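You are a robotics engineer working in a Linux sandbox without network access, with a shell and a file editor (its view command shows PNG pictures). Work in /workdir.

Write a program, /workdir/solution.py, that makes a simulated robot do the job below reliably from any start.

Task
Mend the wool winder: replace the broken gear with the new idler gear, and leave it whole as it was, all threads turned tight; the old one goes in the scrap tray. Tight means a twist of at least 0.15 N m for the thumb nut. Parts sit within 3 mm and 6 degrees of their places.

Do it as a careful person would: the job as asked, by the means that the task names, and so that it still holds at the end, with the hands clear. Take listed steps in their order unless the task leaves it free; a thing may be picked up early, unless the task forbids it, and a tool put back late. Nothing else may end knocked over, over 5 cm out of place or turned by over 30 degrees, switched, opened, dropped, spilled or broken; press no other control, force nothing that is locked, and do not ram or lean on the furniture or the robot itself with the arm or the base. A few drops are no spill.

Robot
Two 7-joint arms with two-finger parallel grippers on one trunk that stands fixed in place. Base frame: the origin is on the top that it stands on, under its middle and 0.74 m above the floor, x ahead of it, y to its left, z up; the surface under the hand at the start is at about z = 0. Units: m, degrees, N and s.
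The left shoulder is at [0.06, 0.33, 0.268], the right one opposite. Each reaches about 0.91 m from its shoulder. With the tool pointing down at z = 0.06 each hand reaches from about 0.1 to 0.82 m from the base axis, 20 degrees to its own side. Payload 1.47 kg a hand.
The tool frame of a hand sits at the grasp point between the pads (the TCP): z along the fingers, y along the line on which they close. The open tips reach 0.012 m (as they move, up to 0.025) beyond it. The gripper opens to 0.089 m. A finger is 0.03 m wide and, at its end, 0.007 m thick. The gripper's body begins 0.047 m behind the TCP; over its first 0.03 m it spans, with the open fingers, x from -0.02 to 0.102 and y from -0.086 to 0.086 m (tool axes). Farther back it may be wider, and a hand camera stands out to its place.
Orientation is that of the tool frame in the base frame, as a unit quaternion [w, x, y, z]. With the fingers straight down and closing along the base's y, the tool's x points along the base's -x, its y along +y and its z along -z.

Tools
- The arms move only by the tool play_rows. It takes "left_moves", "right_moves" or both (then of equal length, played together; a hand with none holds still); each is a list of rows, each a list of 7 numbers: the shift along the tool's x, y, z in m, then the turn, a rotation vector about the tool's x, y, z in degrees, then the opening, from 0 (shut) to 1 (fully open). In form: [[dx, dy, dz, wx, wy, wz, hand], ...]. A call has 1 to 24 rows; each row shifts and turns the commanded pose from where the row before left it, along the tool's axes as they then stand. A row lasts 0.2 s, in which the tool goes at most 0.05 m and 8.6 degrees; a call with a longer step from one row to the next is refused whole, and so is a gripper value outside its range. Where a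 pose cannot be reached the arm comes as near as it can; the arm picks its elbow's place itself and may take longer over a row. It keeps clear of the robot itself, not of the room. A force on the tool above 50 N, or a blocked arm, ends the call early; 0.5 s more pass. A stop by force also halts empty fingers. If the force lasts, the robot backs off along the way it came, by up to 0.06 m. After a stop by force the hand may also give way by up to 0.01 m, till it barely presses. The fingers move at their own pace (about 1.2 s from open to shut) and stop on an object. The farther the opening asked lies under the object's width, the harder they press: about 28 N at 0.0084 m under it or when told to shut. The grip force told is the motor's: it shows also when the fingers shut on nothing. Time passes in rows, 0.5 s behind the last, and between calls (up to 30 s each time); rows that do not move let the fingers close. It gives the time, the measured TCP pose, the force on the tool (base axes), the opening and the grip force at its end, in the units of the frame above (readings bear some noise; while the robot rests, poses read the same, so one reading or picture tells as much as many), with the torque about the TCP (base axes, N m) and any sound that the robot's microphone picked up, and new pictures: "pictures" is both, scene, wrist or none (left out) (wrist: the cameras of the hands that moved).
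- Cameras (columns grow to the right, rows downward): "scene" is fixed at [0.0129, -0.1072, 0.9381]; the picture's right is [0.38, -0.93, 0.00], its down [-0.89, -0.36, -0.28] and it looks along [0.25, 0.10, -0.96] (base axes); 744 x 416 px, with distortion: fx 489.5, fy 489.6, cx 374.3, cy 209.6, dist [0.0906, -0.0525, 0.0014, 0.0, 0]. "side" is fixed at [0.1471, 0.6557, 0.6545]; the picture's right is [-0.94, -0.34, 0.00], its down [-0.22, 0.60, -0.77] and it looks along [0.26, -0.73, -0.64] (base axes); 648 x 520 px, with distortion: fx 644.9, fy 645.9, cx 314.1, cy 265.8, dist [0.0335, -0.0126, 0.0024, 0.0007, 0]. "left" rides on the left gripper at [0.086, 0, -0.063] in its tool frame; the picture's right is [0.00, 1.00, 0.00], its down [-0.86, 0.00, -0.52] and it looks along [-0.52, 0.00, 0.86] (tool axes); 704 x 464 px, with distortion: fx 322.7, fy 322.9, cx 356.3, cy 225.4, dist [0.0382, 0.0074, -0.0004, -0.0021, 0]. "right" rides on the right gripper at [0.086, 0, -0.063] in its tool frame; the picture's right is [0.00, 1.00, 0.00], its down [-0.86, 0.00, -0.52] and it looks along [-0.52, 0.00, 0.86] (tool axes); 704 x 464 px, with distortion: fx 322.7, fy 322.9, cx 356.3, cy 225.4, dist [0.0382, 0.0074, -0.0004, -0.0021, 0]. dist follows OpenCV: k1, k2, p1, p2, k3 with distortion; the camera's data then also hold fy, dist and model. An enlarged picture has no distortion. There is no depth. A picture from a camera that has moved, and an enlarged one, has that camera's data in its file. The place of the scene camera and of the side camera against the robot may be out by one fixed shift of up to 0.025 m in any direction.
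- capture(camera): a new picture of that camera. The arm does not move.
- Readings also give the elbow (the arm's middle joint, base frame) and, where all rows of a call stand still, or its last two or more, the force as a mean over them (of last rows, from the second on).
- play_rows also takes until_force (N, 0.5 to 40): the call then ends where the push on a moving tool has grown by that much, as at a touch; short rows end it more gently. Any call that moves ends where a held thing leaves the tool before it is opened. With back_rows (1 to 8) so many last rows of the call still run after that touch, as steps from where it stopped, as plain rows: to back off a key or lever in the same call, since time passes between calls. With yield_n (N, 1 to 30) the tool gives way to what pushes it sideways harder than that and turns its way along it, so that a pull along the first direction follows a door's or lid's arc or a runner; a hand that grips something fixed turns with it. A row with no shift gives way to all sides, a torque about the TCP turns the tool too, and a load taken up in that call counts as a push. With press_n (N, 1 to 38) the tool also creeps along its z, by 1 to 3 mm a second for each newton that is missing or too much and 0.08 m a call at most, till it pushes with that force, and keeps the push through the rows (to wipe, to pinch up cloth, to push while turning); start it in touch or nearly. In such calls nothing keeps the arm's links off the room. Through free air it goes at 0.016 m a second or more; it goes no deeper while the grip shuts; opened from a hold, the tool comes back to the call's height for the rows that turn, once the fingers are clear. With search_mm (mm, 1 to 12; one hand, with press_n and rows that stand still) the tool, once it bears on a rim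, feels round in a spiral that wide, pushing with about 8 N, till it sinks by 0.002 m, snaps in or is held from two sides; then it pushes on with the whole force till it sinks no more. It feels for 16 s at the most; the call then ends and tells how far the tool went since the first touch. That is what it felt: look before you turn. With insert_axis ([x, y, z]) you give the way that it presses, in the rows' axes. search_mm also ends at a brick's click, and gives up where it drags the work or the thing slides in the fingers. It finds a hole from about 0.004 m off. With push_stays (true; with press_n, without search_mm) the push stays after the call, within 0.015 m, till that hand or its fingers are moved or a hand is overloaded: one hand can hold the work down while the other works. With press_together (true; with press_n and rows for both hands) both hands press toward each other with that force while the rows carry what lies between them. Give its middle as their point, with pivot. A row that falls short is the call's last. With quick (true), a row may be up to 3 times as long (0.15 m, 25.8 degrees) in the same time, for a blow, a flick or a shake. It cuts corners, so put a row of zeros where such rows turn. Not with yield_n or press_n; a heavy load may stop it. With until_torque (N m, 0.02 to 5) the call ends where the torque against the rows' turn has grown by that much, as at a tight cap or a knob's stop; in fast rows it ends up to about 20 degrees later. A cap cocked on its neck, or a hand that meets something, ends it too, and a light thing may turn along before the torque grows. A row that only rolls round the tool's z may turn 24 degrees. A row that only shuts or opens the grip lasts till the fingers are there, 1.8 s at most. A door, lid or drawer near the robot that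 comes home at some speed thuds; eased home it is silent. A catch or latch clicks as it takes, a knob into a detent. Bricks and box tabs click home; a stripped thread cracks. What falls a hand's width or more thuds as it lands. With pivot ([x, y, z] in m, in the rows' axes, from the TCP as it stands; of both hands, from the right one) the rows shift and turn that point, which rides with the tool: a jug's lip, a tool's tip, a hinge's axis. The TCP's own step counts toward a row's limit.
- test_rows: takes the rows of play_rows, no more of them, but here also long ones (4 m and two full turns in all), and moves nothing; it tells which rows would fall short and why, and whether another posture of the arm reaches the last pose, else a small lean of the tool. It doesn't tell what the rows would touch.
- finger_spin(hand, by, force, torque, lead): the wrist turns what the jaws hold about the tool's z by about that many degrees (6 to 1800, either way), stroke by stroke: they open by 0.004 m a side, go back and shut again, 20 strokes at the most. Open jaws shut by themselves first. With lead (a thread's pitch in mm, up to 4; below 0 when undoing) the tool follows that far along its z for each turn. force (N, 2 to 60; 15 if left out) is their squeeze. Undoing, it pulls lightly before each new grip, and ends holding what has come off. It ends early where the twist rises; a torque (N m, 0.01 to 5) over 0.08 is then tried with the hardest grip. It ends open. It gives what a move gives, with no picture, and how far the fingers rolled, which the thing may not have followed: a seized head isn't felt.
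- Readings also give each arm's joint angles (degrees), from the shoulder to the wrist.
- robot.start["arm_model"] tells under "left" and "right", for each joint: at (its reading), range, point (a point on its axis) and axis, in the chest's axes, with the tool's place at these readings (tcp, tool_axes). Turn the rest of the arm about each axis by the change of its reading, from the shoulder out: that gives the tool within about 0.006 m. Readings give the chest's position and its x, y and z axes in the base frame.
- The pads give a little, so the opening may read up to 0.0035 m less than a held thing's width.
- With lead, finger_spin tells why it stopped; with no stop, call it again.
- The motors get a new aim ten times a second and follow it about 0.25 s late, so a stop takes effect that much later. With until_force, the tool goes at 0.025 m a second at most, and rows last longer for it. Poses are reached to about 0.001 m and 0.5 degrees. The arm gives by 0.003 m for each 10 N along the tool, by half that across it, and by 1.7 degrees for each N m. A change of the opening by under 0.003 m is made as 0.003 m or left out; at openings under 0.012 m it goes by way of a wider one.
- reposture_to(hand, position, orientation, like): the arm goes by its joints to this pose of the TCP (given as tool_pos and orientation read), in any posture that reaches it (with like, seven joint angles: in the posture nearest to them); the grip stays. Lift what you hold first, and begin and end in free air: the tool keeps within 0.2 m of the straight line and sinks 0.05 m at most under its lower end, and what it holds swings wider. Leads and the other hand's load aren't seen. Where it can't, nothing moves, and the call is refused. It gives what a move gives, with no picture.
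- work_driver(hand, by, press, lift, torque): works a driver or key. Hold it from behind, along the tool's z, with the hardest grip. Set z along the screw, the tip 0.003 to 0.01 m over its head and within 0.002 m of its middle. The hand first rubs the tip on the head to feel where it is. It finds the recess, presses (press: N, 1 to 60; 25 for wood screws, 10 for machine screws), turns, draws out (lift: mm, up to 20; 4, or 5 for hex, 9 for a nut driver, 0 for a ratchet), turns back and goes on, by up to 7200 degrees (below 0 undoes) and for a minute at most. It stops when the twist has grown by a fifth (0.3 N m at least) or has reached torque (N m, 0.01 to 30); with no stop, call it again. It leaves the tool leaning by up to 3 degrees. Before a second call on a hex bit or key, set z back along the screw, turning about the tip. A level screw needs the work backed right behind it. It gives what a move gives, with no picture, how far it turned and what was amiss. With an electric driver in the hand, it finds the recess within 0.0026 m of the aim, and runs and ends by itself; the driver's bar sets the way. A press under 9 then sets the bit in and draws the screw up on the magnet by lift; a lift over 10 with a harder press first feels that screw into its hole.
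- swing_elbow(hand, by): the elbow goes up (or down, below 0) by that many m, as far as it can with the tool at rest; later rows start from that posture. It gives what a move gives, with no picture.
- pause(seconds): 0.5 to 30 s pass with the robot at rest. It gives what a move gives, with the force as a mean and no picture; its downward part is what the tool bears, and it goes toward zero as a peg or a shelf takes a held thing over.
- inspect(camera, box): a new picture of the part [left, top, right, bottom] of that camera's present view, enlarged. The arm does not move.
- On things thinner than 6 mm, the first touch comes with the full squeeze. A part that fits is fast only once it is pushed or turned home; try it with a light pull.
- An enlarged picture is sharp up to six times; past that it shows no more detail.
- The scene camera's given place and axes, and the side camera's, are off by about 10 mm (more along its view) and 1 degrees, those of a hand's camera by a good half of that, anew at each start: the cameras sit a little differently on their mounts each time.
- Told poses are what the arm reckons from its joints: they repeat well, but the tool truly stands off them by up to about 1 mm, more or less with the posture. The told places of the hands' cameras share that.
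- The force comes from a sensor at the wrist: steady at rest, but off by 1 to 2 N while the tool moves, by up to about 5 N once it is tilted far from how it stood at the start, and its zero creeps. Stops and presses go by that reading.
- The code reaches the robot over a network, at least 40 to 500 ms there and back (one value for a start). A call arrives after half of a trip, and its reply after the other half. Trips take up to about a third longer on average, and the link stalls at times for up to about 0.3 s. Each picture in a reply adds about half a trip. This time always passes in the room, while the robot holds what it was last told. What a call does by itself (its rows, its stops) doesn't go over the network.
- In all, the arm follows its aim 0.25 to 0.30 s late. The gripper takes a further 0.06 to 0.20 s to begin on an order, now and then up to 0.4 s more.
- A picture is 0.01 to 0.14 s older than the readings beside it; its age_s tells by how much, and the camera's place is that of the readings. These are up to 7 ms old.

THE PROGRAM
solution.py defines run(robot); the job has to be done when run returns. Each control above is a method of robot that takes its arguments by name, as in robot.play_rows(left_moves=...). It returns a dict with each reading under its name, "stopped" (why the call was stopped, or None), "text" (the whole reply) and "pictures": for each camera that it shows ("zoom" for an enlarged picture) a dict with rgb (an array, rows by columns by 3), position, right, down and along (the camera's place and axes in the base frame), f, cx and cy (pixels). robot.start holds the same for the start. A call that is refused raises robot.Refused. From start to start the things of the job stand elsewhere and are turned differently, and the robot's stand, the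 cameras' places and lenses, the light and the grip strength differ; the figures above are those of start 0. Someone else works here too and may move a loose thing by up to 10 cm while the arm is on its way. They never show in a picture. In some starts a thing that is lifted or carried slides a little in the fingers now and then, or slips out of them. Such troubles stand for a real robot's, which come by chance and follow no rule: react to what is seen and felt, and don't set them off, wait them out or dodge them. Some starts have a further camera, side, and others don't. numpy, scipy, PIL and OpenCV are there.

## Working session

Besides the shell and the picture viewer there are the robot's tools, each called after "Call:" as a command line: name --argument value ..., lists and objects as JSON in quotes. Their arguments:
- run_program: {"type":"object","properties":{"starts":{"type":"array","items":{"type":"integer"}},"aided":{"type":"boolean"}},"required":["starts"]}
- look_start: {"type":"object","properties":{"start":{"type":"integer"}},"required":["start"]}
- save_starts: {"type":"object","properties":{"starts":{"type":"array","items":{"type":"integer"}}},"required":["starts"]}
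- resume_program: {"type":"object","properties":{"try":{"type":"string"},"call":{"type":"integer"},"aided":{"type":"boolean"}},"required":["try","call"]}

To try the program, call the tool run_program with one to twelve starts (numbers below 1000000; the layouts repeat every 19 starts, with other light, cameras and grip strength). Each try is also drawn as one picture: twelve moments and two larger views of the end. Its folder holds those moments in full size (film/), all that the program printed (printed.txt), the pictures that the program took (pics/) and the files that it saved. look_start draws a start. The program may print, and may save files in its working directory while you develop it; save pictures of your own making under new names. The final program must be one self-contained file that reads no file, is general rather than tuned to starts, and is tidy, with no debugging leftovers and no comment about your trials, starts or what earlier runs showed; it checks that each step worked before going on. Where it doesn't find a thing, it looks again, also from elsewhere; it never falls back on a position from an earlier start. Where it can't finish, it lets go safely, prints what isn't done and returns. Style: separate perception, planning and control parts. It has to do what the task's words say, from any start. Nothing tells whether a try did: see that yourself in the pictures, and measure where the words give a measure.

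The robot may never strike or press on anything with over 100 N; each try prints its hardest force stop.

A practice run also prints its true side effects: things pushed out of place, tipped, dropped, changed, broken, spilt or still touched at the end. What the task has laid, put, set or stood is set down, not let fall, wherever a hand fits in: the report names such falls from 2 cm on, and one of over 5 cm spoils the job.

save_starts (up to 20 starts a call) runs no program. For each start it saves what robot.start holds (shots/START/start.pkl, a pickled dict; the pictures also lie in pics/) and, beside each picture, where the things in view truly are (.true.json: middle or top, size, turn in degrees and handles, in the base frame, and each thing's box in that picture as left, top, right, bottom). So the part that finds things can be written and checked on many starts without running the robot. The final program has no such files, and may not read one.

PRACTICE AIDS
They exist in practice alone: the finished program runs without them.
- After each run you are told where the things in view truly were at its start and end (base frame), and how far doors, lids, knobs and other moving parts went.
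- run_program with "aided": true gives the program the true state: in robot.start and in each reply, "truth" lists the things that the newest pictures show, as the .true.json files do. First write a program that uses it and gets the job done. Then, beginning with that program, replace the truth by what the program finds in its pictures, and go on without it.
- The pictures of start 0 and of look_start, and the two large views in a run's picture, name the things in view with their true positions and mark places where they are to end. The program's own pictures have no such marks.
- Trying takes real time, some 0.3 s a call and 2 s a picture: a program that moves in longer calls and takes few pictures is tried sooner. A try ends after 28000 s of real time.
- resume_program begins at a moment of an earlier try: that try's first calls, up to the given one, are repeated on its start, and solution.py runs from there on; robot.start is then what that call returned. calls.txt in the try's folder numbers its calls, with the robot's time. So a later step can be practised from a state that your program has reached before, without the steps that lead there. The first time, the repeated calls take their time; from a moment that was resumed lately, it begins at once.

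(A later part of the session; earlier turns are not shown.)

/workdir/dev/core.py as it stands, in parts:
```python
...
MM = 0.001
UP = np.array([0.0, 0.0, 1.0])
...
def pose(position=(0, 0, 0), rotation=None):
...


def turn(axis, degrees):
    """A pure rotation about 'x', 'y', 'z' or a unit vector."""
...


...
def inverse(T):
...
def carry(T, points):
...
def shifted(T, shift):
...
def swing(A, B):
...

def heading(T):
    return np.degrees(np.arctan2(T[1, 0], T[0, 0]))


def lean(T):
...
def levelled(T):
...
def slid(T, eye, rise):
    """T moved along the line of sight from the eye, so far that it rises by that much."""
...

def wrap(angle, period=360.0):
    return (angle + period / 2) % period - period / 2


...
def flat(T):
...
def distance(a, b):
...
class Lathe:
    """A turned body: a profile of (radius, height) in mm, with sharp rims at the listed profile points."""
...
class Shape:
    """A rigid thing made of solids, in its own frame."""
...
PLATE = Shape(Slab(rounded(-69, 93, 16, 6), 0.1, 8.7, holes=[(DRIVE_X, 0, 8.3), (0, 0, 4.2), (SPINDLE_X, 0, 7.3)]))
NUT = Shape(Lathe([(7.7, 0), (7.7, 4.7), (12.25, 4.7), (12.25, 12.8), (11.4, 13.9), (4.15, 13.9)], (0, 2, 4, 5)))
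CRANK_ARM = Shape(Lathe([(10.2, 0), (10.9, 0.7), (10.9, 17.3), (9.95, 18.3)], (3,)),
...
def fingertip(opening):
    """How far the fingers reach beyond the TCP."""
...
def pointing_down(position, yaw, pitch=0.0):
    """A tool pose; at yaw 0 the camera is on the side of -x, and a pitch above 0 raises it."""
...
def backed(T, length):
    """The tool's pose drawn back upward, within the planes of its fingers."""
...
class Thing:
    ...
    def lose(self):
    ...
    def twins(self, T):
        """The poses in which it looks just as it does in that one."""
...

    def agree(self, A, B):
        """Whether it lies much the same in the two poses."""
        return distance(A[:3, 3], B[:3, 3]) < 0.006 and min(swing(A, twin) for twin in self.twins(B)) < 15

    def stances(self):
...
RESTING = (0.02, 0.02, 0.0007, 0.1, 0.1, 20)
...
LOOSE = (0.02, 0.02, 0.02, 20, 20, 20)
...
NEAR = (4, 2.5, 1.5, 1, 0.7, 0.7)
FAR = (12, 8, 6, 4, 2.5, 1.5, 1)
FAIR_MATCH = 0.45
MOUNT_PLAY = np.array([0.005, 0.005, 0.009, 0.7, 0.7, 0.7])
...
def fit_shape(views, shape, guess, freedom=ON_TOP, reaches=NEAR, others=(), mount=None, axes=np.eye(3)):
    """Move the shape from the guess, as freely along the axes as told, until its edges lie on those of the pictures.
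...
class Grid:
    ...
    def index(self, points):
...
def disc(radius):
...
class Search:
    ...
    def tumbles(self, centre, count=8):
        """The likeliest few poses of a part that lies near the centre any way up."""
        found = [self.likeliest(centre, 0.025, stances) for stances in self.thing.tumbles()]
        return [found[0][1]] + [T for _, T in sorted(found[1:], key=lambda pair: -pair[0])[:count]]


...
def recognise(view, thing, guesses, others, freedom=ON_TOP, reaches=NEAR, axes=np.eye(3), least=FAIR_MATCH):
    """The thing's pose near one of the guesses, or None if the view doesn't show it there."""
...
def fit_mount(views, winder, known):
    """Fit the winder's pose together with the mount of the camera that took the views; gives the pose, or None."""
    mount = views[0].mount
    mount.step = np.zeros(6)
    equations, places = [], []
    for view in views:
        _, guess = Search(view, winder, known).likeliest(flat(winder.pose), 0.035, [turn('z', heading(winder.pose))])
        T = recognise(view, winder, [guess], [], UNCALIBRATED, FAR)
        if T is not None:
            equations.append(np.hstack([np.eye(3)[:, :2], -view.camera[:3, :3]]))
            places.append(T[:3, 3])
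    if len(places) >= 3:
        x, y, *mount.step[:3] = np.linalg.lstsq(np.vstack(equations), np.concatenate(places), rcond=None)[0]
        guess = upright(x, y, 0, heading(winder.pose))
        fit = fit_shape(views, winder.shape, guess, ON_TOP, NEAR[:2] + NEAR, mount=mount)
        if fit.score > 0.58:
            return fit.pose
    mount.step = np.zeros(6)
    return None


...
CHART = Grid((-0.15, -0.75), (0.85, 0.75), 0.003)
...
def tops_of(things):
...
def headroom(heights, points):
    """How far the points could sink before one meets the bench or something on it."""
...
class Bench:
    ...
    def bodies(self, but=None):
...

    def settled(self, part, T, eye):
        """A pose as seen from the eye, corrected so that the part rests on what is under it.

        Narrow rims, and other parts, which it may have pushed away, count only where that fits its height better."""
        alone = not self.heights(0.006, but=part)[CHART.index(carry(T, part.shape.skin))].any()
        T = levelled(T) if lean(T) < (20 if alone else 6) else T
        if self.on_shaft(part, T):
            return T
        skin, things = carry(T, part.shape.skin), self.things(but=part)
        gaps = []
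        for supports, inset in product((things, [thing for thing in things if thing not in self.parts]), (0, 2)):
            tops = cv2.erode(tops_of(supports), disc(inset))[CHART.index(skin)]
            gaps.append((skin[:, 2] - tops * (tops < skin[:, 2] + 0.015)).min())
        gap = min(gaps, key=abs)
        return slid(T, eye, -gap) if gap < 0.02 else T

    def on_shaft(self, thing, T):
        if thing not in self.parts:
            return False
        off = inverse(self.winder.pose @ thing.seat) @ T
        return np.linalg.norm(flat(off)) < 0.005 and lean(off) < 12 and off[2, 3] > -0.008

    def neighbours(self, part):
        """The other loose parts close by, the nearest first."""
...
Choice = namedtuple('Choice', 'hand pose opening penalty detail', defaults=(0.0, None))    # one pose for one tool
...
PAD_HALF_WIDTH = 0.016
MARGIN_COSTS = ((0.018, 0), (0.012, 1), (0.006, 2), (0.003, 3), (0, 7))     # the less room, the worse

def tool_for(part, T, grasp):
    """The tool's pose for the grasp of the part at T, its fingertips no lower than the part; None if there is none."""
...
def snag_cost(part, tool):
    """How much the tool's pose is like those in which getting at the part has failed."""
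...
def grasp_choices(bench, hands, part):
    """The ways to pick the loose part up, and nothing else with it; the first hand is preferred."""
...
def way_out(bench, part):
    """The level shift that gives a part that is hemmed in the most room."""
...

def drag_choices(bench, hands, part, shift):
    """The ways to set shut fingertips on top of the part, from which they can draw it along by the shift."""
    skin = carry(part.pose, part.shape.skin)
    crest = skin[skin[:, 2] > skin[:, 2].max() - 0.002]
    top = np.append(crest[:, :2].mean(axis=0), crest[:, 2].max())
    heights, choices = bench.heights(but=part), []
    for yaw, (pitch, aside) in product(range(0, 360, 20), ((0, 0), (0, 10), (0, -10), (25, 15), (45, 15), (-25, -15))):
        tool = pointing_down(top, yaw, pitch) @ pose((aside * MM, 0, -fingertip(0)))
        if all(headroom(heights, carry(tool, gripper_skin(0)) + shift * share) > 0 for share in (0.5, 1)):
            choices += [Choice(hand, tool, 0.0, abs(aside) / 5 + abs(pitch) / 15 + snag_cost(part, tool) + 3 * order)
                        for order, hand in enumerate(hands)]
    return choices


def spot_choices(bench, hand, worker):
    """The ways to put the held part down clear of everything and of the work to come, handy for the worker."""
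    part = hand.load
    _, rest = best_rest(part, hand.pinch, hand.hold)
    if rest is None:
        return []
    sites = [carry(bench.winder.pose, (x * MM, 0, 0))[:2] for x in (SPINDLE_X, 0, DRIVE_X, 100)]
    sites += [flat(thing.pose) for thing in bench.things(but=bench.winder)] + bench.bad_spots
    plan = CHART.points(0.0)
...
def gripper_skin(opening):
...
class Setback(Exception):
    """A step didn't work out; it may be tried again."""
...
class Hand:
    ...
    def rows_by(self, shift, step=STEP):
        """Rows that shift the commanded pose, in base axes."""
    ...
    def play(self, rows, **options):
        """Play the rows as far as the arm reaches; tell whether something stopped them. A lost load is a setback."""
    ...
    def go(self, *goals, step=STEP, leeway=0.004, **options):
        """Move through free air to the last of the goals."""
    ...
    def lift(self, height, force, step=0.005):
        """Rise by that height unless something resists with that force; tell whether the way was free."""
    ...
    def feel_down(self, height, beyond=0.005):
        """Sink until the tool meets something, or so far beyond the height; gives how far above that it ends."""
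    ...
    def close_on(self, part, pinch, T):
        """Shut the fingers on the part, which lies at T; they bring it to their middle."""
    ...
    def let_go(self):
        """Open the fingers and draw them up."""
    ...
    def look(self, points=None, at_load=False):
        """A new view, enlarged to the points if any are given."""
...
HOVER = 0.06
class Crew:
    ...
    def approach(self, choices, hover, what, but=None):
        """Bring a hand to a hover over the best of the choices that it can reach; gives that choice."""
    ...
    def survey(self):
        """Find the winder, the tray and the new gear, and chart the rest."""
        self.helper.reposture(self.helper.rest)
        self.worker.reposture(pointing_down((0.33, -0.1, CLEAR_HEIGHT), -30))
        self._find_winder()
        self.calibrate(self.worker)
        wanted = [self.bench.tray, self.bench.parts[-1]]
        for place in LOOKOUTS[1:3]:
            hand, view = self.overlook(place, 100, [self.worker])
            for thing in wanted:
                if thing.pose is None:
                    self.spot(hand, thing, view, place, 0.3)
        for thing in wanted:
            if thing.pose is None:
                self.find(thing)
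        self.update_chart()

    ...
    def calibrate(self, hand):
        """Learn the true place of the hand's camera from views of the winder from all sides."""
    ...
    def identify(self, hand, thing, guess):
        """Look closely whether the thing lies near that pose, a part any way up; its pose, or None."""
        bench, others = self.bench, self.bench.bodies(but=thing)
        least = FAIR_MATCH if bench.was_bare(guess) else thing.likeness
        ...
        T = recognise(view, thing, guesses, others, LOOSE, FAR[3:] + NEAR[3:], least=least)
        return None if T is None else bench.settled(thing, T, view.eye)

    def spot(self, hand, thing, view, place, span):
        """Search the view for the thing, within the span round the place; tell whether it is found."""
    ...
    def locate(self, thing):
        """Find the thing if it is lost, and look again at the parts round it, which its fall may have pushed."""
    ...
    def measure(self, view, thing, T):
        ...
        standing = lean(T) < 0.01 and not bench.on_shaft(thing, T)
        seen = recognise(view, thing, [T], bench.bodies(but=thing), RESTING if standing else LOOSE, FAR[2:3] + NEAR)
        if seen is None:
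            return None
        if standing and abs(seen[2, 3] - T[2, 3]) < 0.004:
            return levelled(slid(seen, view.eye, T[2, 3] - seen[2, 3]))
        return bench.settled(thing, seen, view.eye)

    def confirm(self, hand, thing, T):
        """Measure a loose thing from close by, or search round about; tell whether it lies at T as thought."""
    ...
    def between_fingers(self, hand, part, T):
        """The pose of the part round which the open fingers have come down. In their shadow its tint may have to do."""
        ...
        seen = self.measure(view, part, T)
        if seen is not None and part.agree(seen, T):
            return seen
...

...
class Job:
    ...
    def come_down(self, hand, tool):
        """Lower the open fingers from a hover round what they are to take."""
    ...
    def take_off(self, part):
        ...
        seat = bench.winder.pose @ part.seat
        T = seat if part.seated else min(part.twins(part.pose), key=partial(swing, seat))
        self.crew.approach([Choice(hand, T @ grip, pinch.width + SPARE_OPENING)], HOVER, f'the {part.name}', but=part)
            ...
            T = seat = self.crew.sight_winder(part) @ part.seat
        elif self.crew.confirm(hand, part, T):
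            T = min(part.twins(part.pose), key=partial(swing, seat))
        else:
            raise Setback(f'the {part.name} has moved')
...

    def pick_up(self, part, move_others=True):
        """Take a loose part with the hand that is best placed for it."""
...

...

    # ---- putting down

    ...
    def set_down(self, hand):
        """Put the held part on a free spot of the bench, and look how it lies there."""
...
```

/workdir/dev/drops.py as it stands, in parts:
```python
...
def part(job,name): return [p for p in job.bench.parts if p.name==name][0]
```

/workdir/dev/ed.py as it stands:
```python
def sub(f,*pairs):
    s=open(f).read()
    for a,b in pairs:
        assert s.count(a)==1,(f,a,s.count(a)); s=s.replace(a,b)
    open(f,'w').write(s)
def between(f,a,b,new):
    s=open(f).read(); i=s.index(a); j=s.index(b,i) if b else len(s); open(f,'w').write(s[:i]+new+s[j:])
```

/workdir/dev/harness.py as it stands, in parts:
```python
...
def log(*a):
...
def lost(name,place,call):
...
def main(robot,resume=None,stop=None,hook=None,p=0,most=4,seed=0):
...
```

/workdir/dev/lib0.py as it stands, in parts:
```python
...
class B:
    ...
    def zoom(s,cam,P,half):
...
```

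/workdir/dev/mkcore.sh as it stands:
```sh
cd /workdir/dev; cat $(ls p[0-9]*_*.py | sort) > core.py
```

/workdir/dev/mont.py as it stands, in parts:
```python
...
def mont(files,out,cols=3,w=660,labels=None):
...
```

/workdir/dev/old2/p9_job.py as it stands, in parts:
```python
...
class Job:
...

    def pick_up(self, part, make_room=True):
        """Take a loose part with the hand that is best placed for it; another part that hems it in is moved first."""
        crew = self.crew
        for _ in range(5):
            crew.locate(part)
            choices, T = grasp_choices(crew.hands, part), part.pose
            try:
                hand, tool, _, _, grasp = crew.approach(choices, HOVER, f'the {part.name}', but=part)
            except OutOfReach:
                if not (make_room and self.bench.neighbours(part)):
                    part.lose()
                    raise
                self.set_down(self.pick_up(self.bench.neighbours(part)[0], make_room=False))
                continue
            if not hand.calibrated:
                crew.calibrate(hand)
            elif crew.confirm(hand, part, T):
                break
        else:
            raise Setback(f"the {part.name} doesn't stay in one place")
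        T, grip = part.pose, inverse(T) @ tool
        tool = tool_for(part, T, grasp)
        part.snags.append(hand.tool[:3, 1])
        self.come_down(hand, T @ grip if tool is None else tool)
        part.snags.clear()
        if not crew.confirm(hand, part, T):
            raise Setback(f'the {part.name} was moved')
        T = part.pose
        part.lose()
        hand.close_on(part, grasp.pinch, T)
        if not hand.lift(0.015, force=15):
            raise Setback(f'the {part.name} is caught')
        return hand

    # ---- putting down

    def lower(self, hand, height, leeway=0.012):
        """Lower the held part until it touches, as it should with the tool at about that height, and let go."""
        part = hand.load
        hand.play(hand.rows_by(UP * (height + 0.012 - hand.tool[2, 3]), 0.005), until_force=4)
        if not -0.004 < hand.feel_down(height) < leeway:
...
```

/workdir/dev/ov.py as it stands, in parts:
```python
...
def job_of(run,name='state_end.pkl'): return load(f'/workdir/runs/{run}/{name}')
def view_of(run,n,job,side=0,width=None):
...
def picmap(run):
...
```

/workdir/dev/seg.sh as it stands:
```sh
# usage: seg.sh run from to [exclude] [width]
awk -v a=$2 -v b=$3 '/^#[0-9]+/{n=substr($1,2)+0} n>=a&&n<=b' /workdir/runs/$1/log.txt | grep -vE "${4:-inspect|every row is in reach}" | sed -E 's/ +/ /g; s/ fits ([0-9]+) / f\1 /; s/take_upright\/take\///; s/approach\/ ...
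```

```bash
cd /workdir; grep -n -A42 "^class Lathe" dev/p2_solids.py; python3 - <<'EOF'
import sys; sys.path.insert(0,'dev')
from ov import *; from mont import mont
run='055_start3004'; m=picmap(run); L=[l for l in open(f'runs/{run}/log.txt') if 'inspect' in l]
cs=[int(l.split()[0][1:]) for l in L][:14]; print(cs, list(m)[:8])
fs=sorted(glob.glob(f'runs/{run}/pics/*zoom.png'))
mont([fs[i] for i in (0,1,2,4,5,7)],'dev/m.png',3,400)
EOF
```

```text
89:class Lathe:
90-    """A turned body: a profile of (radius, height) in mm, with sharp rims at the listed profile points."""
91-
92-    def __init__(self, profile, rims=()):
93-        self.profile = np.array(profile, float) * MM
94-        self.rings = [(circle(r, z, np.clip(r / 10, 0.7 * MM, 1.5 * MM)), i in rims)
95-                      for i, (r, z) in enumerate(self.profile)]
96-        self.spans = [(a, b) for a, b in zip(self.profile, self.profile[1:]) if b[1] > a[1]]
97-        self.pieces = [Convex(ring(*a, 16), ring(*b, 16)) for a, b in self.spans]
98-
99-    def edges(self, eye):
100-        return self._rims(eye) + self._flanks(eye)
101-
102-    def _rims(self, eye):
103-        """Sharp rims, and the stretches of the others where the surface turns away from the eye."""
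104-        slopes = np.vstack([(1, 0), np.diff(self.profile, axis=0), (-1, 0)])
105-        found = []
106-        for ((points, directions), sharp), below, above in zip(self.rings, slopes, slopes[1:]):
107-            outward = ((eye - points)[:, :2] * unit(points[:, :2])).sum(axis=1)
108-            facing = [dz * outward > dr * (eye[2] - points[0, 2]) for dr, dz in (below, above)]
109-            bulges = below[0] * above[1] > below[1] * above[0]
110-            keep = sharp | (bulges & (facing[0] != facing[1]))
111-            found.append((points[keep], directions[keep]))
112-        return found
113-
114-    def _flanks(self, eye):
115-        found = []
116-        for (r0, z0), (r1, z1) in self.spans:
117-            grazing = (r0 + (r1 - r0) / (z1 - z0) * (eye[2] - z0)) / max(np.hypot(eye[0], eye[1]), 1e-9)
118-            count = int(np.hypot(r1 - r0, z1 - z0) / (1.5 * MM))
119-            if abs(grazing) < 0.95 and count:
120-                for a in np.arctan2(eye[1], eye[0]) + np.arccos(grazing) * np.array([1, -1]):
121-                    start = np.array([r0 * np.cos(a), r0 * np.sin(a), z0])
122-                    span = np.array([r1 * np.cos(a), r1 * np.sin(a), z1]) - start
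123-                    found.append((start + np.outer((np.arange(count) + 0.5) / count, span),
124-                                  np.tile(unit(span), (count, 1))))
125-        return found
126-
127-
128-class Slab:
129-    """A flat body: an outline between two heights, with round holes (x, y, radius), all in mm.
130-
131-    Where the outline is not convex, a disc stands in for the body."""
[254, 265, 268, 270, 280, 284, 286, 291, 293, 300, 303, 305, 315, 317] [253, 254, 264, 265, 268, 270, 280, 284]
```

View /workdir/dev/m.png

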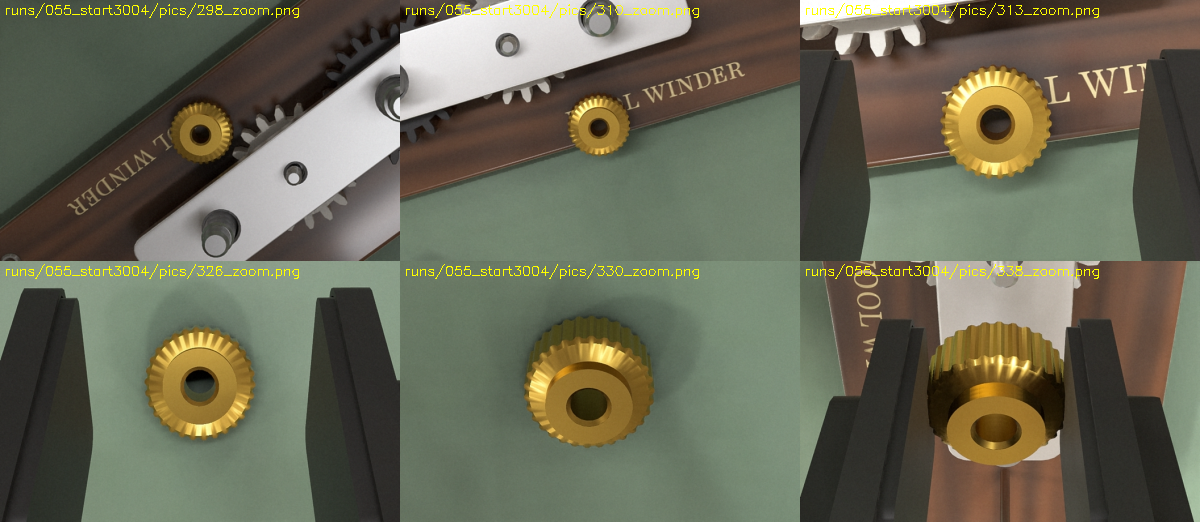

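```bash
cd /workdir/dev; cat > t24.py <<'EOF'
from ov import *
run='055_start3004'; job=job_of(run)
V=[(view_of(run,313,job),(0.322,-0.075,0.0298)),(view_of(run,326,job),(0.331,0.149,0.0139)),(view_of(run,330,job),(0.331,0.149,0.0139)),(view_of(run,338,job),(0.3635,-0.054,0.089)),(view_of(run,310,job),(0.322,-0.075,0.0298)),(view_of(run,298,job),(0.333,-0.074,0.0298))]
def sc(shape,flip=True):
    out=[]
    for v,p in V:
        T=pose(p)@turn('y',180) if flip else pose((p[0],p[1],p[2]-0.0139))
        out.append(max(fit_shape([v],shape,shifted(T,d),LOOSE,NEAR).score for d in ([0,0,0],[0,0,0.002],[0,0,-0.002])))
    return np.array(out)
print('old',sc(NUT),'upright',sc(NUT,False))
res=[]
for rh,rb,zb,zc,rims in product((3.9,4.15),(7.7,8.0),(2.2,2.8,3.4),(4.7,5.3,5.9),((0,1,3,5,6),(0,1,2,3,5,6))):
    S=Shape(Lathe([(rh,0),(rb,0),(rb,zb),(12.25,zc),(12.25,12.8),(11.4,13.9),(4.15,13.9)],rims)); s=sc(S); res.append((s.mean(),rh,rb,zb,zc,len(rims),s))
for r in sorted(res,key=lambda r:-r[0])[:8]: print('%.3f'%r[0],*r[1:])
EOF
python3 t24.py
```

```text
old [0.58 0.45 0.6  0.7  0.65 0.7 ] upright [0.77 0.73 0.68 0.63 0.66 0.73]
0.808 4.15 8.0 2.8 5.3 6 [0.77 0.73 0.85 0.81 0.86 0.83]
0.807 4.15 8.0 3.4 5.3 6 [0.8  0.73 0.8  0.82 0.87 0.83]
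0.802 3.9 8.0 2.8 5.3 6 [0.76 0.75 0.85 0.81 0.84 0.81]
0.801 4.15 8.0 3.4 4.7 6 [0.8  0.72 0.79 0.84 0.83 0.82]
0.800 4.15 8.0 3.4 5.9 6 [0.81 0.73 0.77 0.78 0.88 0.83]
0.800 4.15 8.0 3.4 5.3 5 [0.79 0.72 0.82 0.8  0.85 0.82]
0.800 4.15 8.0 2.2 5.3 6 [0.81 0.76 0.8  0.76 0.84 0.83]
0.799 4.15 8.0 2.2 5.3 5 [0.79 0.72 0.82 0.79 0.85 0.82]
```

```bash
cd /workdir/dev; cat > e.py <<'EOF'
from ed import *
sub('p3_things.py',('NUT = Shape(Lathe([(7.7, 0), (7.7, 4.7), (12.25, 4.7), (12.25, 12.8), (11.4, 13.9), (4.15, 13.9)], (0, 2, 4, 5)))',
'''NUT = Shape(Lathe([(4.15, 0), (8, 0), (8, 2.9), (12.25, 5.3), (12.25, 12.8), (11.4, 13.9), (4.15, 13.9)],
                  (0, 1, 2, 3, 5, 6)))'''))
sub('p8_crew.py',('''        seen = recognise(view, thing, [T], bench.bodies(but=thing), RESTING if standing else LOOSE, FAR[2:3] + NEAR)
''','''        freedom, least = (RESTING, GOOD_MATCH) if standing else (LOOSE, FAIR_MATCH)
        seen = recognise(view, thing, [T], bench.bodies(but=thing), freedom, FAR[2:3] + NEAR, least=least)
'''))
sub('p4_fit.py',('FAIR_MATCH = 0.45','FAIR_MATCH, GOOD_MATCH = 0.45, 0.58'))
sub('p5_find.py',('fit.score > 0.58','fit.score > GOOD_MATCH'))
EOF
python3 e.py; sh mkcore.sh; awk 'length>120' core.py; cat ../runs/048*/log.txt ../runs/042*/log.txt | grep -A1 "confirm/look inspect" | grep "rec " | sed -E 's/^ +rec (.*) (OK|NO) .*score ([0-9.]+).*/\1 \3/' | sort | awk '{n=$1$2; if($NF<0.66) print}' | tr '\n' ';'; cat > ../solution.py <<'EOF'
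import sys; sys.path.insert(0,'/workdir/dev'); import harness
def run(robot): harness.main(robot,resume='/workdir/runs/053_start3006/state07.pkl',hook=harness.lost('bridge plate',(0.24,-0.1),250),stop=8)
EOF
grep -E "^#(24[6-9]|25[0-1]) " ../runs/053_start3006/log.txt | cut -c1-100
```

```text
bridge plate 0.44;bridge plate 0.51;bridge plate 0.53;bridge plate 0.53;bridge plate 0.55;bridge plate 0.56;bridge plate 0.60;bridge plate 0.61;bridge plate 0.62;bridge plate 0.62;bridge plate 0.63;bridge plate 0.63;bridge plate 0.63;bridge plate 0.64;bridge plate 0.64;bridge plate 0.65;bridge plate 0.65;bridge plate 0.65;cone 0.00;cone 0.02;cone 0.03;cone 0.04;cone 0.04;cone 0.04;cone 0.04;cone 0.04;cone 0.05;cone 0.05;cone 0.05;cone 0.07;cone 0.07;cone 0.07;cone 0.07;cone 0.08;cone 0.09;cone 0.10;cone 0.10;cone 0.10;cone 0.13;cone 0.14;cone 0.14;cone 0.16;cone 0.17;cone 0.17;crank 0.00;new gear 0.18;new gear 0.21;new gear 0.63;scrap tray 0.32;scrap tray 0.59;scrap tray 0.59;scrap tray 0.63;scrap tray 0.64;#247 516s fit/approach/travel/go r (265.10 -91.60 102.40 | 0.0 0.2 90.0) F [ 0.3  0.2 -0.3] Tz 0.000
#248 say capture scene 
#249 say capture right 
#250 520s back_off/let_go r (265.50 -91.20 162.50 | -0.1 0.1 89.8) F [-0.1  0.3 -0.7] Tz 0.000 w 11.
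#251 fit/take_upright/take/locate/find/overlook/approach/travel/reaches test_rows every row is in re
```

Call:
resume_program --try "053_start3006" --call 250 --aided true

```text
start 3006: the program ran to its end; ended at 713 s after 95 calls; force stops 0; side effects: none; picture: runs/056_start3006/film.png
truly, at the start (base frame, m): drive gear middle [0.265, -0.055, 0.043], turned -90.0 degrees; idler gear middle [0.07, 0.084, 0.006], turned 139.0 degrees; bridge plate middle [0.265, -0.091, 0.036], turned -90.0 degrees; thumb nut middle [0.265, -0.103, 0.048], turned -90.0 degrees; crank middle [0.265, -0.041, 0.077], turned -90.0 degrees; winding cone middle [0.265, -0.143, 0.104], turned -90.0 degrees; broken gear middle [0.265, -0.103, 0.024], turned -90.0 degrees; dish top [0.201, -0.347, 0.004], turned -56.0 degrees; wool winder leaflet middle [0.468, -0.05, 0.133], turned -102.0 degrees; scrap tray middle [0.201, -0.347, 0.009], turned -56.0 degrees
truly, at the end (base frame, m): drive gear middle [0.265, -0.055, 0.043], turned -90.0 degrees; spindle gear middle [0.265, -0.139, 0.042], turned -90.0 degrees; idler gear middle [0.265, -0.103, 0.024], turned -90.0 degrees; bridge plate middle [0.265, -0.092, 0.036], turned -90.0 degrees; thumb nut middle [0.144, -0.065, 0.007], turned 16.0 degrees; crank middle [0.343, -0.438, 0.01], turned -168.0 degrees; winding cone middle [0.329, 0.174, 0.048], turned -90.0 degrees; broken gear middle [0.202, -0.348, 0.01], turned -179.0 degrees; dish top [0.201, -0.347, 0.004], turned -56.0 degrees; wool winder leaflet middle [0.468, -0.05, 0.133], turned -102.0 degrees; scrap tray middle [0.201, -0.347, 0.009], turned -56.0 degrees; finial middle [0.255, 0.24, 0.015], turned -180.0 degrees; dress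 form foot middle [0.235, 0.5, 0.013], turned -90.0 degrees; padded arm middle [0.172, 0.304, 0.007], turned -93.0 degrees; dress form leaflet middle [0.524, 0.5, 0.133], turned -90.0 degrees; bust section middle [0.308, 0.35, 0.04], turned -100.0 degrees
#307 Setback: the bridge plate slipped out of the fingers.
```

```bash
cd /workdir/dev; cat > e.py <<'EOF'
from ed import *
sub('p8_crew.py',('''        freedom, least = (RESTING, GOOD_MATCH) if standing else (LOOSE, FAIR_MATCH)
        seen = recognise(view, thing, [T], bench.bodies(but=thing), freedom, FAR[2:3] + NEAR, least=least)
''','''        least = GOOD_MATCH if standing and thing.shape is NUT else FAIR_MATCH       # it looks much alike upside down
        seen = recognise(view, thing, [T], bench.bodies(but=thing), RESTING if standing else LOOSE, FAR[2:3] + NEAR,
                         least=least)
'''))
EOF
python3 e.py; sh mkcore.sh; awk 'length>120' core.py; cd ..; cat > dev/q.sh <<'EOF'
sh /workdir/dev/seg.sh $1 $2 $3 "inspect|every row is in reach|raise_elbow|capture|cand|/lift|set_down/lower|overlook|come_down|let_go|TRUTH|rank [0-9]+ of 54${4:+|$4}" 300 | sed -E 's/ d \[[^]]*\]//; s/ F \[[^]]*\] Tz [-0-9.]+//; s/ j3 [-0-9]+ j7 [-0-9]+//; s/ f[0-9]+ [0-9.]+s//; s/([0-9])\.[0-9]([0-9]?)([ )|])/\1\2\3/g' | head -0
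sh /workdir/dev/seg.sh $1 $2 $3 "inspect|every row is in reach|raise_elbow|capture|cand|/lift|set_down/lower|overlook|come_down|let_go|TRUTH|rank [0-9]+ of 54${4:+|$4}" 300 | python3 -c "
import sys,re
for l in sys.stdin:
    l=re.sub(r' d \[[^]]*\]| F \[[^]]*\] Tz [-0-9.]+| j3 [-0-9]+ j7 [-0-9]+| f\d+ [0-9.]+s| [0-9.]+s$| n \d+','',l.rstrip())
    l=re.sub(r'\([^()]*\|[^()]*\)|(?<=mid )\[[^]]*\]',lambda m:re.sub(r'-?\d+\.\d*',lambda k:str(round(float(k[0]))),m[0]),l)
    print(l[:200])"
EOF
sed -i 1d dev/q.sh; sh dev/q.sh 056_start3006 251 345 "ease_on|fit winder"; grep -A1 "confirm/look inspect" runs/048*/log.txt | grep "rec cone" | cut -c1-200 | head -4
```

```text
 rec bridge plate OK (187 -103 -8 | 9 4 98) score 0.88 tint 0.91 mid [186 -91 -4] T[187. -89. 5.] yaw -82.0 tilt 180
 rec thumb nut OK (158 -78 0 | 0 0 90) score 0.83 tint 0.78 mid [158 -78 7] T[157. -77. 7.] yaw 8.0 tilt 0
 rank 0 of 0
 rank 135 of 166 ('r (175 -91 44 | 0 0 -120) pen 0.0 str 0.1', '')
#259 537s fit/pick_up/make_room/go r (175 -91 104 | 0 0 -120) w 0.0/22
#260 540s fit/pick_up/make_room/go r (175 -91 56 | 0 0 -120) w 0.0/22
#261 544s fit/pick_up/make_room/feel_down r (174 -91 36 | 0 0 -120) w 0.0/22
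 MOVED thumb nut [0.157, -0.077, 0.007] 8.0 -> [0.144, -0.065, 0.007] 16.0 0
#262 547s fit/pick_up/make_room r (166 -62 35 | 0 0 -120) w 0.0/22
 rec bridge plate OK (189 -76 -11 | 7 -1 -82) score 0.62 tint 0.97 mid [190 -87 -7] T[187. -89. 5.] yaw -82.0 tilt 180
 rec thumb nut NO (159 -81 0 | 0 0 90) score 0.13 tint 0.14 mid [159 -81 7] T[144. -65. 7.] yaw 16.0 tilt 0
 rec thumb nut OK (146 -65 -9 | 1 -3 0) score 0.91 tint 0.90 mid [146 -65 -2] T[144. -65. 7.] yaw 16.0 tilt 0
 rank 0 of 0
 rank 128 of 172 ('r (206 -132 40 | 0 0 -120) pen 0.0 str 0.6', '')
#274 570s fit/pick_up/make_room/go r (206 -133 100 | 0 0 -120) w 0.0/21
#275 573s fit/pick_up/make_room/go r (206 -131 52 | 0 0 -120) w 0.0/22
#276 576s fit/pick_up/make_room/feel_down r (206 -130 40 | 0 0 -120) w 0.0/22 TOUCH
#277 578s fit/pick_up/make_room r (206 -127 40 | 0 0 -120) w 0.0/21 TOUCH
 rec bridge plate OK (190 -102 0 | -2 -2 98) score 0.93 tint 0.90 mid [188 -90 5] T[187. -89. 5.] yaw -82.0 tilt 180
 rec thumb nut OK (145 -65 0 | 0 0 0) score 0.86 tint 0.74 mid [145 -65 7 ] T[144. -65. 7.] yaw 16.0 tilt 0
 rank 0 of 0
 rank 102 of 136 ('r (188 -91 33 | 0 0 -60) pen 0.0 str 0.0', '')
#286 599s fit/pick_up/make_room/go r (189 -91 131 | 0 0 -60) w 0.0/22
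#287 600s fit/pick_up/make_room/go r (189 -92 93 | 0 0 -60) w 0.0/23
#289 605s fit/pick_up/make_room/go r (188 -91 45 | 0 0 -60) w 0.0/23
#290 608s fit/pick_up/make_room/feel_down r (189 -90 34 | 0 0 -60) w 0.0/22 TOUCH
 MOVED bridge plate [0.187, -0.089, 0.005] -82.0 -> [0.179, -0.05, 0.004] -82.0 180
#291 612s fit/pick_up/make_room r (176 -43 34 | 0 0 -60) w 0.0/22
 rec bridge plate OK (181 -62 -1 | 2 -1 98) score 0.95 tint 0.95 mid [180 -50 4] T[179. -50. 5.] yaw -82.0 tilt 180
 rec thumb nut OK (145 -65 0 | 0 0 0) score 0.80 tint 0.65 mid [145 -65 7] T[144. -65. 7.] yaw 16.0 tilt 0
 rank 3 of 12 ('r (175 -20 30 | 0 15 -82) pen 5.0 str 0.0', (-1, 15))
#300 628s fit/pick_up/go r (176 -20 89 | 0 15 -82) w 48.3/0
 rec bridge plate OK (181 -63 0 | 0 0 98) score 0.81 tint 0.93 mid [179 -51 4] T[179. -50. 5.] yaw -82.0 tilt 180
 rec bridge plate OK (180 -62 1 | 0 0 98) score 0.80 tint 0.88 mid [179 -50 5] T[179. -50. 5.] yaw -82.0 tilt 180
#304 634s fit/pick_up/close_on/set_opening r (175 -22 30 | 0 15 -82) w 31.8/28
 rank 786 of 960 ('r (228 101 30 | 0 15 -127) pen 0.1 str 0.0', '')
#307 638s fit/take_upright/set_down/go r (207 55 70 | 0 15 -110) w 11.5/0 stopped in row 6 (right hand): the held thing left the tool; the commanded pose is now the measured one
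PRINT Setback: the bridge plate slipped out of the fingers.
 rec bridge plate OK (198 -6 -12 | 8 0 -96) score 0.64 tint 0.96 mid [196 -18 -8] T[193. -18. 5.] yaw -96.0 tilt 180
 rec thumb nut OK (144 -65 0 | 0 0 0) score 0.84 tint 0.75 mid [144 -65 7] T[144. -65. 7.] yaw 16.0 tilt 0
 rank 0 of 0
 rank 87 of 140 ('r (195 -18 38 | 0 0 180) pen 2.0 str 0.0', '')
#317 657s fit/pick_up/make_room/go r (195 -17 361 | 0 0 180) w 0.0/22
#318 659s fit/pick_up/make_room/go r (195 -16 98 | 0 0 -180) w 0.0/22
#319 662s fit/pick_up/make_room/go r (195 -17 50 | 0 0 -180) w 0.0/22
#320 666s fit/pick_up/make_room/feel_down r (196 -17 34 | 0 0 -180) w 0.0/23 TOUCH
 MOVED bridge plate [0.193, -0.018, 0.004] -96.0 -> [0.184, 0.023, 0.004] -96.0 180
#321 670s fit/pick_up/make_room r (183 31 33 | 0 0 -180) w 0.0/22
 rec bridge plate OK (182 10 0 | 9 -1 83) score 0.93 tint 0.78 mid [184 22 5] T[184. 23. 5.] yaw -96.0 tilt 180
 rec thumb nut OK (144 -66 0 | 0 0 0) score 0.86 tint 0.77 mid [144 -66 7] T[144. -65. 7.] yaw 16.0 tilt 0
 rank 3 of 4 ('r (191 48 31 | -9 0 -97) pen 2.3 str 0.0', (-1, 0))
#329 686s fit/pick_up/go r (201 48 90 | -8 0 -97) w 48.3/0
 rec bridge plate OK (182 8 -1 | 2 0 84) score 0.86 tint 0.91 mid [184 20 3] T[184. 23. 5.] yaw -96.0 tilt 180
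 rec bridge plate OK (183 10 0 | 0 0 83) score 0.76 tint 0.88 mid [184 22 5] T[184. 23. 5.] yaw -96.0 tilt 180
#333 694s fit/pick_up/close_on/set_opening r (187 48 26 | 0 0 -96) w 31.8/28
 rank 1 of 1 ('r (266 -65 58 | 0 0 -90) pen 0.1 str 0.0', '')
#336 698s fit/go r (265 -65 103 | 0 0 -90) w 31.8/28
 rec bridge plate OK (265 -102 77 | 0 0 90) score 0.83 tint 0.89 mid [265 -90 82 ] T[265. -90. 80.] yaw -90.0 tilt 180
#339 701s fit/go r (266 -68 98 | 0 0 -90) w 31.8/28
 rec bridge plate OK (266 -104 33 | 0 0 90) score 0.92 tint 0.92 mid [266 -92 37] T[265. -92. 36.] yaw -90.0 tilt 180
runs/048_start1005/log.txt-    rec cone OK (461.14 -194.80 0.71 | 0.0 0.0 90.4) d [-0.84 -0.43  0.71 -0.03  0.01  0.1 ] score 0.80 n 531 tint 0.79 fits 1 0.1s mid [ 461.17 -198.41   49.47] TRUE [ 461.
runs/048_start1005/log.txt-    rec cone OK (461.30 -194.73 0.59 | 0.0 0.0 90.4) d [ 0.15  0.39  0.59 -0.02  0.01 -0.01] score 0.80 n 529 tint 0.78 fits 1 0.1s mid [ 461.34 -198.34   49.36] TRUE [ 461.
runs/048_start1007/log.txt-    rec cone OK (189.26 -4.10 0.24 | -0.0 0.1 45.1) d [ 0.69 -0.66  0.24 -0.05  0.03  0.12] score 0.80 n 519 tint 0.80 fits 1 0.1s mid [186.72  -6.62  49.01] TRUE [186.  -6.
runs/048_start1007/log.txt-    rec cone OK (189.31 -4.20 0.10 | -0.0 0.1 45.1) d [ 0.12 -0.02  0.1  -0.06  0.05  0.01] score 0.80 n 513 tint 0.80 fits 1 0.1s mid [186.79  -6.71  48.86] TRUE [186.  -6.
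```

```bash
cd /workdir/dev; cat > e.py <<'EOF'
from ed import *
between('p9_job.py','    def pick_up(self','    # ---- putting down','''    def pick_up(self, part, make_room=True):
        """Take a loose part with the hand that is best placed for it.

        If it is hemmed in, it is first dragged into the open, or else the nearest other part is moved away."""
        bench, crew = self.bench, self.crew
        for _ in range(7):
            crew.locate(part)
            choices, T = grasp_choices(bench, crew.hands, part) + drag_choices(bench, crew.hands, part), part.pose
            try:
                hand, tool, _, _, way = crew.approach(choices, HOVER, f'the {part.name}', but=part)
            except OutOfReach:
                if not (make_room and bench.neighbours(part)):
                    part.lose()
                    raise
                self.set_down(self.pick_up(bench.neighbours(part)[0], make_room=False))
                continue
            if not hand.calibrated:
                crew.calibrate(hand)
            elif crew.confirm(hand, part, T):
                part.snags.append(tool)
                tool = part.pose @ inverse(T) @ tool
                if isinstance(way, Grasp):
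                    return self.grasp(hand, part, tool, way)
                self.drag(hand, part, tool, way)
        raise Setback(f"the {part.name} can't be got hold of")

    def grasp(self, hand, part, tool, grasp):
        T, exact = part.pose, tool_for(part, part.pose, grasp)
        self.come_down(hand, tool if exact is None else exact)
        part.lose()
        hand.close_on(part, grasp.pinch, self.crew.between_fingers(hand, part, T))
        if not hand.lift(0.015, force=15):
            raise Setback(f'the {part.name} is caught')
        part.snags.clear()
        return hand

    def drag(self, hand, part, tool, shift):
        """Press the shut fingertips lightly on the part, and draw it along."""
        part.lose()
        hand.go(backed(tool, 0.012), step=0.005, until_force=4)
        if hand.feel_down(tool[2, 3], beyond=0.008) > -0.006:
            hand.play(hand.rows_by(-UP * 0.0015) + hand.rows_by(shift, 0.004), until_force=12)
        hand.let_go()

''')
sub('p9_job.py',('''        elif self.crew.confirm(hand, part, T):
            T = min(part.twins(part.pose), key=partial(swing, seat))
''','''        elif self.crew.confirm(hand, part, T):
            T = part.pose
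'''),('T = seat if part.seated else min(part.twins(part.pose), key=partial(swing, seat))','T = seat if part.seated else part.nearest_twin(part.pose, seat)'))
sub('p3_things.py',('''    def agree(self, A, B):
        """Whether it lies much the same in the two poses."""
        return distance(A[:3, 3], B[:3, 3]) < 0.006 and min(swing(A, twin) for twin in self.twins(B)) < 15
''','''    def nearest_twin(self, T, other):
        return min(self.twins(T), key=partial(swing, other))
'''))
sub('p1_geometry.py',('''def heading(T):''','''def much_the_same(A, B):
    return distance(A[:3, 3], B[:3, 3]) < 0.006 and swing(A, B) < 15


def heading(T):'''))
between('p6_plan.py','def drag_choices','def spot_choices','''def drag_choices(bench, hands, part):
    """The ways to set shut fingertips on top of the part and draw it into the open; any fair grasp is better."""
    skin = carry(part.pose, part.shape.skin)
    crest = skin[skin[:, 2] > skin[:, 2].max() - 0.002]
    top = np.append(crest[:, :2].mean(axis=0), crest[:, 2].max())
    heights, shift, choices = bench.heights(but=part), way_out(bench, part), []
    for yaw, (pitch, aside) in product(range(0, 360, 20), ((0, 0), (0, 10), (0, -10), (25, 15), (45, 15), (-25, -15))):
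        tool = pointing_down(top, yaw, pitch) @ pose((aside * MM, 0, -fingertip(0)))
        if all(headroom(heights, carry(tool, gripper_skin(0)) + shift * share) > 0 for share in (0.5, 1)):
            cost = DRAG_COST + abs(aside) / 5 + abs(pitch) / 15 + snag_cost(part, tool)
            choices += [Choice(hand, tool, 0.0, cost + 3 * order, shift) for order, hand in enumerate(hands)]
    return choices


''')
sub('p6_plan.py',('MARGIN_COSTS = ','DRAG_COST = 45\nMARGIN_COSTS = '))
between('p6_plan.py','    def settled(self','    def on_shaft(','''    def stands_alone(self, part, T):
        return not self.heights(0.006, but=part)[CHART.index(carry(T, part.shape.skin))].any()

    def settled(self, part, T, eye):
        """A pose as seen from the eye, corrected so that the part rests on what is under it.

        Narrow rims, and other parts, which it may have pushed away, count only where that fits its height better."""
        if self.on_shaft(part, T):
            return T
        skin, things = carry(T, part.shape.skin), self.things(but=part)
        gaps = []
        for supports, inset in product((things, [thing for thing in things if thing not in self.parts]), (0, 2)):
            tops = cv2.erode(tops_of(supports), disc(inset))[CHART.index(skin)]
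            gaps.append((skin[:, 2] - tops * (tops < skin[:, 2] + 0.015)).min())
        gap = min(gaps, key=abs)
        return slid(T, eye, -gap) if gap < 0.02 else T

    def at_rest(self, part, T, view):
        """A freely fitted pose made to rest on something: level, unless the view shows that it leans on a thing."""
        if lean(T) < 20:
            level, others = self.settled(part, levelled(T), view.eye), self.bodies(but=part)
            upright_fit = fit_shape([view], part.shape, level, RESTING, NEAR, others)
            if upright_fit.score > fit_shape([view], part.shape, T, LOOSE, (), others).score - 0.08:
                return level_at(upright_fit.pose, view.eye, level[2, 3])
            if lean(T) < 4 or self.stands_alone(part, T):
                return level
        return self.settled(part, T, view.eye)

''')
sub('p1_geometry.py',('''def wrap(angle''','''def level_at(T, eye, height):
    return levelled(slid(T, eye, height - T[2, 3]))


def wrap(angle'''))
sub('p8_crew.py',('bench.settled(thing, T, view.eye)','bench.at_rest(thing, T, view)'),('bench.settled(thing, seen, view.eye)','bench.at_rest(thing, seen, view)'),
('levelled(slid(seen, view.eye, T[2, 3] - seen[2, 3]))','level_at(seen, view.eye, T[2, 3])'),
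('''        if thing.pose is None:
            self.spot(hand, thing, hand.look(), flat(T), 0.13)
        return thing.pose is not None and thing.agree(thing.pose, T)
''','''        if thing.pose is None and not self.spot(hand, thing, hand.look(), flat(T), 0.13):
            return False
        thing.pose = thing.nearest_twin(thing.pose, T)
        return much_the_same(thing.pose, T)
'''),('part.agree(seen, T)','much_the_same(seen, T)'))
sub('p5_find.py',('''        return [found[0][1]] + [T for _, T in sorted(found[1:], key=lambda pair: -pair[0])[:count]]
''','''        standing, middle = found[0][1], pose(self.thing.shape.middle)
        poses = [standing] + [T for _, T in sorted(found[1:], key=lambda pair: -pair[0])[:count]]
        ends_swapped = [T @ middle @ turn('z', 180) @ inverse(middle) for T in poses[:3] if self.thing.shape is PLATE]
        return poses + ends_swapped
'''))
EOF
python3 e.py; sh mkcore.sh; awk 'length>120' core.py; cat > ../solution.py <<'EOF'
import sys; sys.path.insert(0,'/workdir/dev'); import harness
def run(robot): harness.main(robot,resume='/workdir/runs/053_start3001/state07.pkl',hook=harness.lost('bridge plate',(0.22,-0.145),214),stop=8)
EOF
```

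```text
(no output)
```

Call:
resume_program --try "053_start3001" --call 214 --aided true

```text
start 3001: the program ran to its end; ended at 418 s after 27 calls; force stops 0; side effects: none; picture: runs/057_start3001/film.png
truly, at the start (base frame, m): drive gear middle [0.365, 0.045, 0.043], turned -90.0 degrees; spindle gear middle [0.365, -0.039, 0.042], turned -90.0 degrees; idler gear middle [0.243, 0.202, 0.006], turned 37.0 degrees; bridge plate middle [0.365, 0.009, 0.036], turned -90.0 degrees; thumb nut middle [0.365, -0.003, 0.048], turned -90.0 degrees; crank middle [0.365, 0.058, 0.077], turned -90.0 degrees; winding cone middle [0.365, -0.043, 0.104], turned -90.0 degrees; broken gear middle [0.365, -0.003, 0.024], turned -90.0 degrees; dish top [0.248, -0.189, 0.004], turned -75.0 degrees; wool winder leaflet middle [0.537, -0.086, 0.133], turned -87.0 degrees; scrap tray middle [0.248, -0.189, 0.009], turned -75.0 degrees; finial middle [0.355, 0.34, 0.015], turned 180.0 degrees; padded arm middle [0.272, 0.404, 0.007], turned -93.0 degrees; bust section middle [0.408, 0.45, 0.04], turned -100.0 degrees
truly, at the end (base frame, m): drive gear middle [0.365, 0.045, 0.043], turned -90.0 degrees; spindle gear middle [0.365, -0.039, 0.042], turned -90.0 degrees; idler gear middle [0.365, -0.003, 0.024], turned 150.0 degrees; bridge plate middle [0.365, 0.008, 0.036], turned -90.0 degrees; thumb nut middle [0.258, -0.077, 0.007], turned -9.0 degrees; crank middle [0.256, 0.09, 0.019], turned -89.0 degrees; winding cone middle [0.186, -0.005, 0.048], turned -135.0 degrees; broken gear middle [0.249, -0.187, 0.01], turned -120.0 degrees; dish top [0.247, -0.189, 0.004], turned -75.0 degrees; wool winder leaflet middle [0.537, -0.086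, 0.133], turned -87.0 degrees; scrap tray middle [0.247, -0.189, 0.009], turned -75.0 degrees; finial middle [0.355, 0.34, 0.015], turned 180.0 degrees; padded arm middle [0.274, 0.484, 0.007], turned -86.0 degrees; bust section middle [0.408, 0.45, 0.04], turned -100.0 degrees; dress form foot middle [0.335, 0.6, 0.013], turned -90.0 degrees; padded arm middle [0.272, 0.404, 0.007], turned -93.0 degrees
```

```bash
cd /workdir; ls; ls dev; cat solution.py | head -20; wc -l dev/p*_*.py; ls runs | tail -20
```

```text
dev
pics
runs
shots
solution.py
start0
DESIGN.md
P1.pkl
P2.pkl
__pycache__
bias.py
brief.sh
c11.png
c13.png
c15.png
c17.png
c3.png
c6.png
c8.png
c9.png
core.py
drops.py
e.py
ed.py
harness.py
joint.py
lib0.py
m.png
m1.png
m2.png
mkcore.sh
mont.py
mount0.pkl
old1
old2
ov.py
p1_geometry.py
p2_solids.py
p3_things.py
p4_fit.py
p5_find.py
p6_plan.py
p7_control.py
p8_crew.py
p9_job.py
pfit.py
q.sh
seg.sh
shapes_param.py
short.sh
sol047.py
sol052.py
summ.py
t1.py
t10.py
t11.py
t12.py
t13.py
t14.py
t15.py
t16.py
t17.py
t18.py
t19.py
t2.py
t20.py
t21.py
t22.py
t23.py
t24.py
t3.py
t4.py
t5.py
t6.py
t7.py
t8.py
t9.py
tools.py
unused.py
yaws.py
yaws2.py
import sys; sys.path.insert(0,'/workdir/dev'); import harness
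def run(robot): harness.main(robot,resume='/workdir/runs/053_start3001/state07.pkl',hook=harness.lost('bridge plate',(0.22,-0.145),214),stop=8)
  108 dev/p1_geometry.py
  221 dev/p2_solids.py
  171 dev/p3_things.py
  193 dev/p4_fit.py
  170 dev/p5_find.py
  354 dev/p6_plan.py
  290 dev/p7_control.py
  224 dev/p8_crew.py
  363 dev/p9_job.py
 2094 total
052_start1011
052_start1012
052_start1013
052_start1014
052_start1015
052_start1016
052_start1017
052_start1018
052_start1019
052_start1020
053_start3001
053_start3002
053_start3003
053_start3004
053_start3005
053_start3006
054_start3002
055_start3004
056_start3006
057_start3001
```

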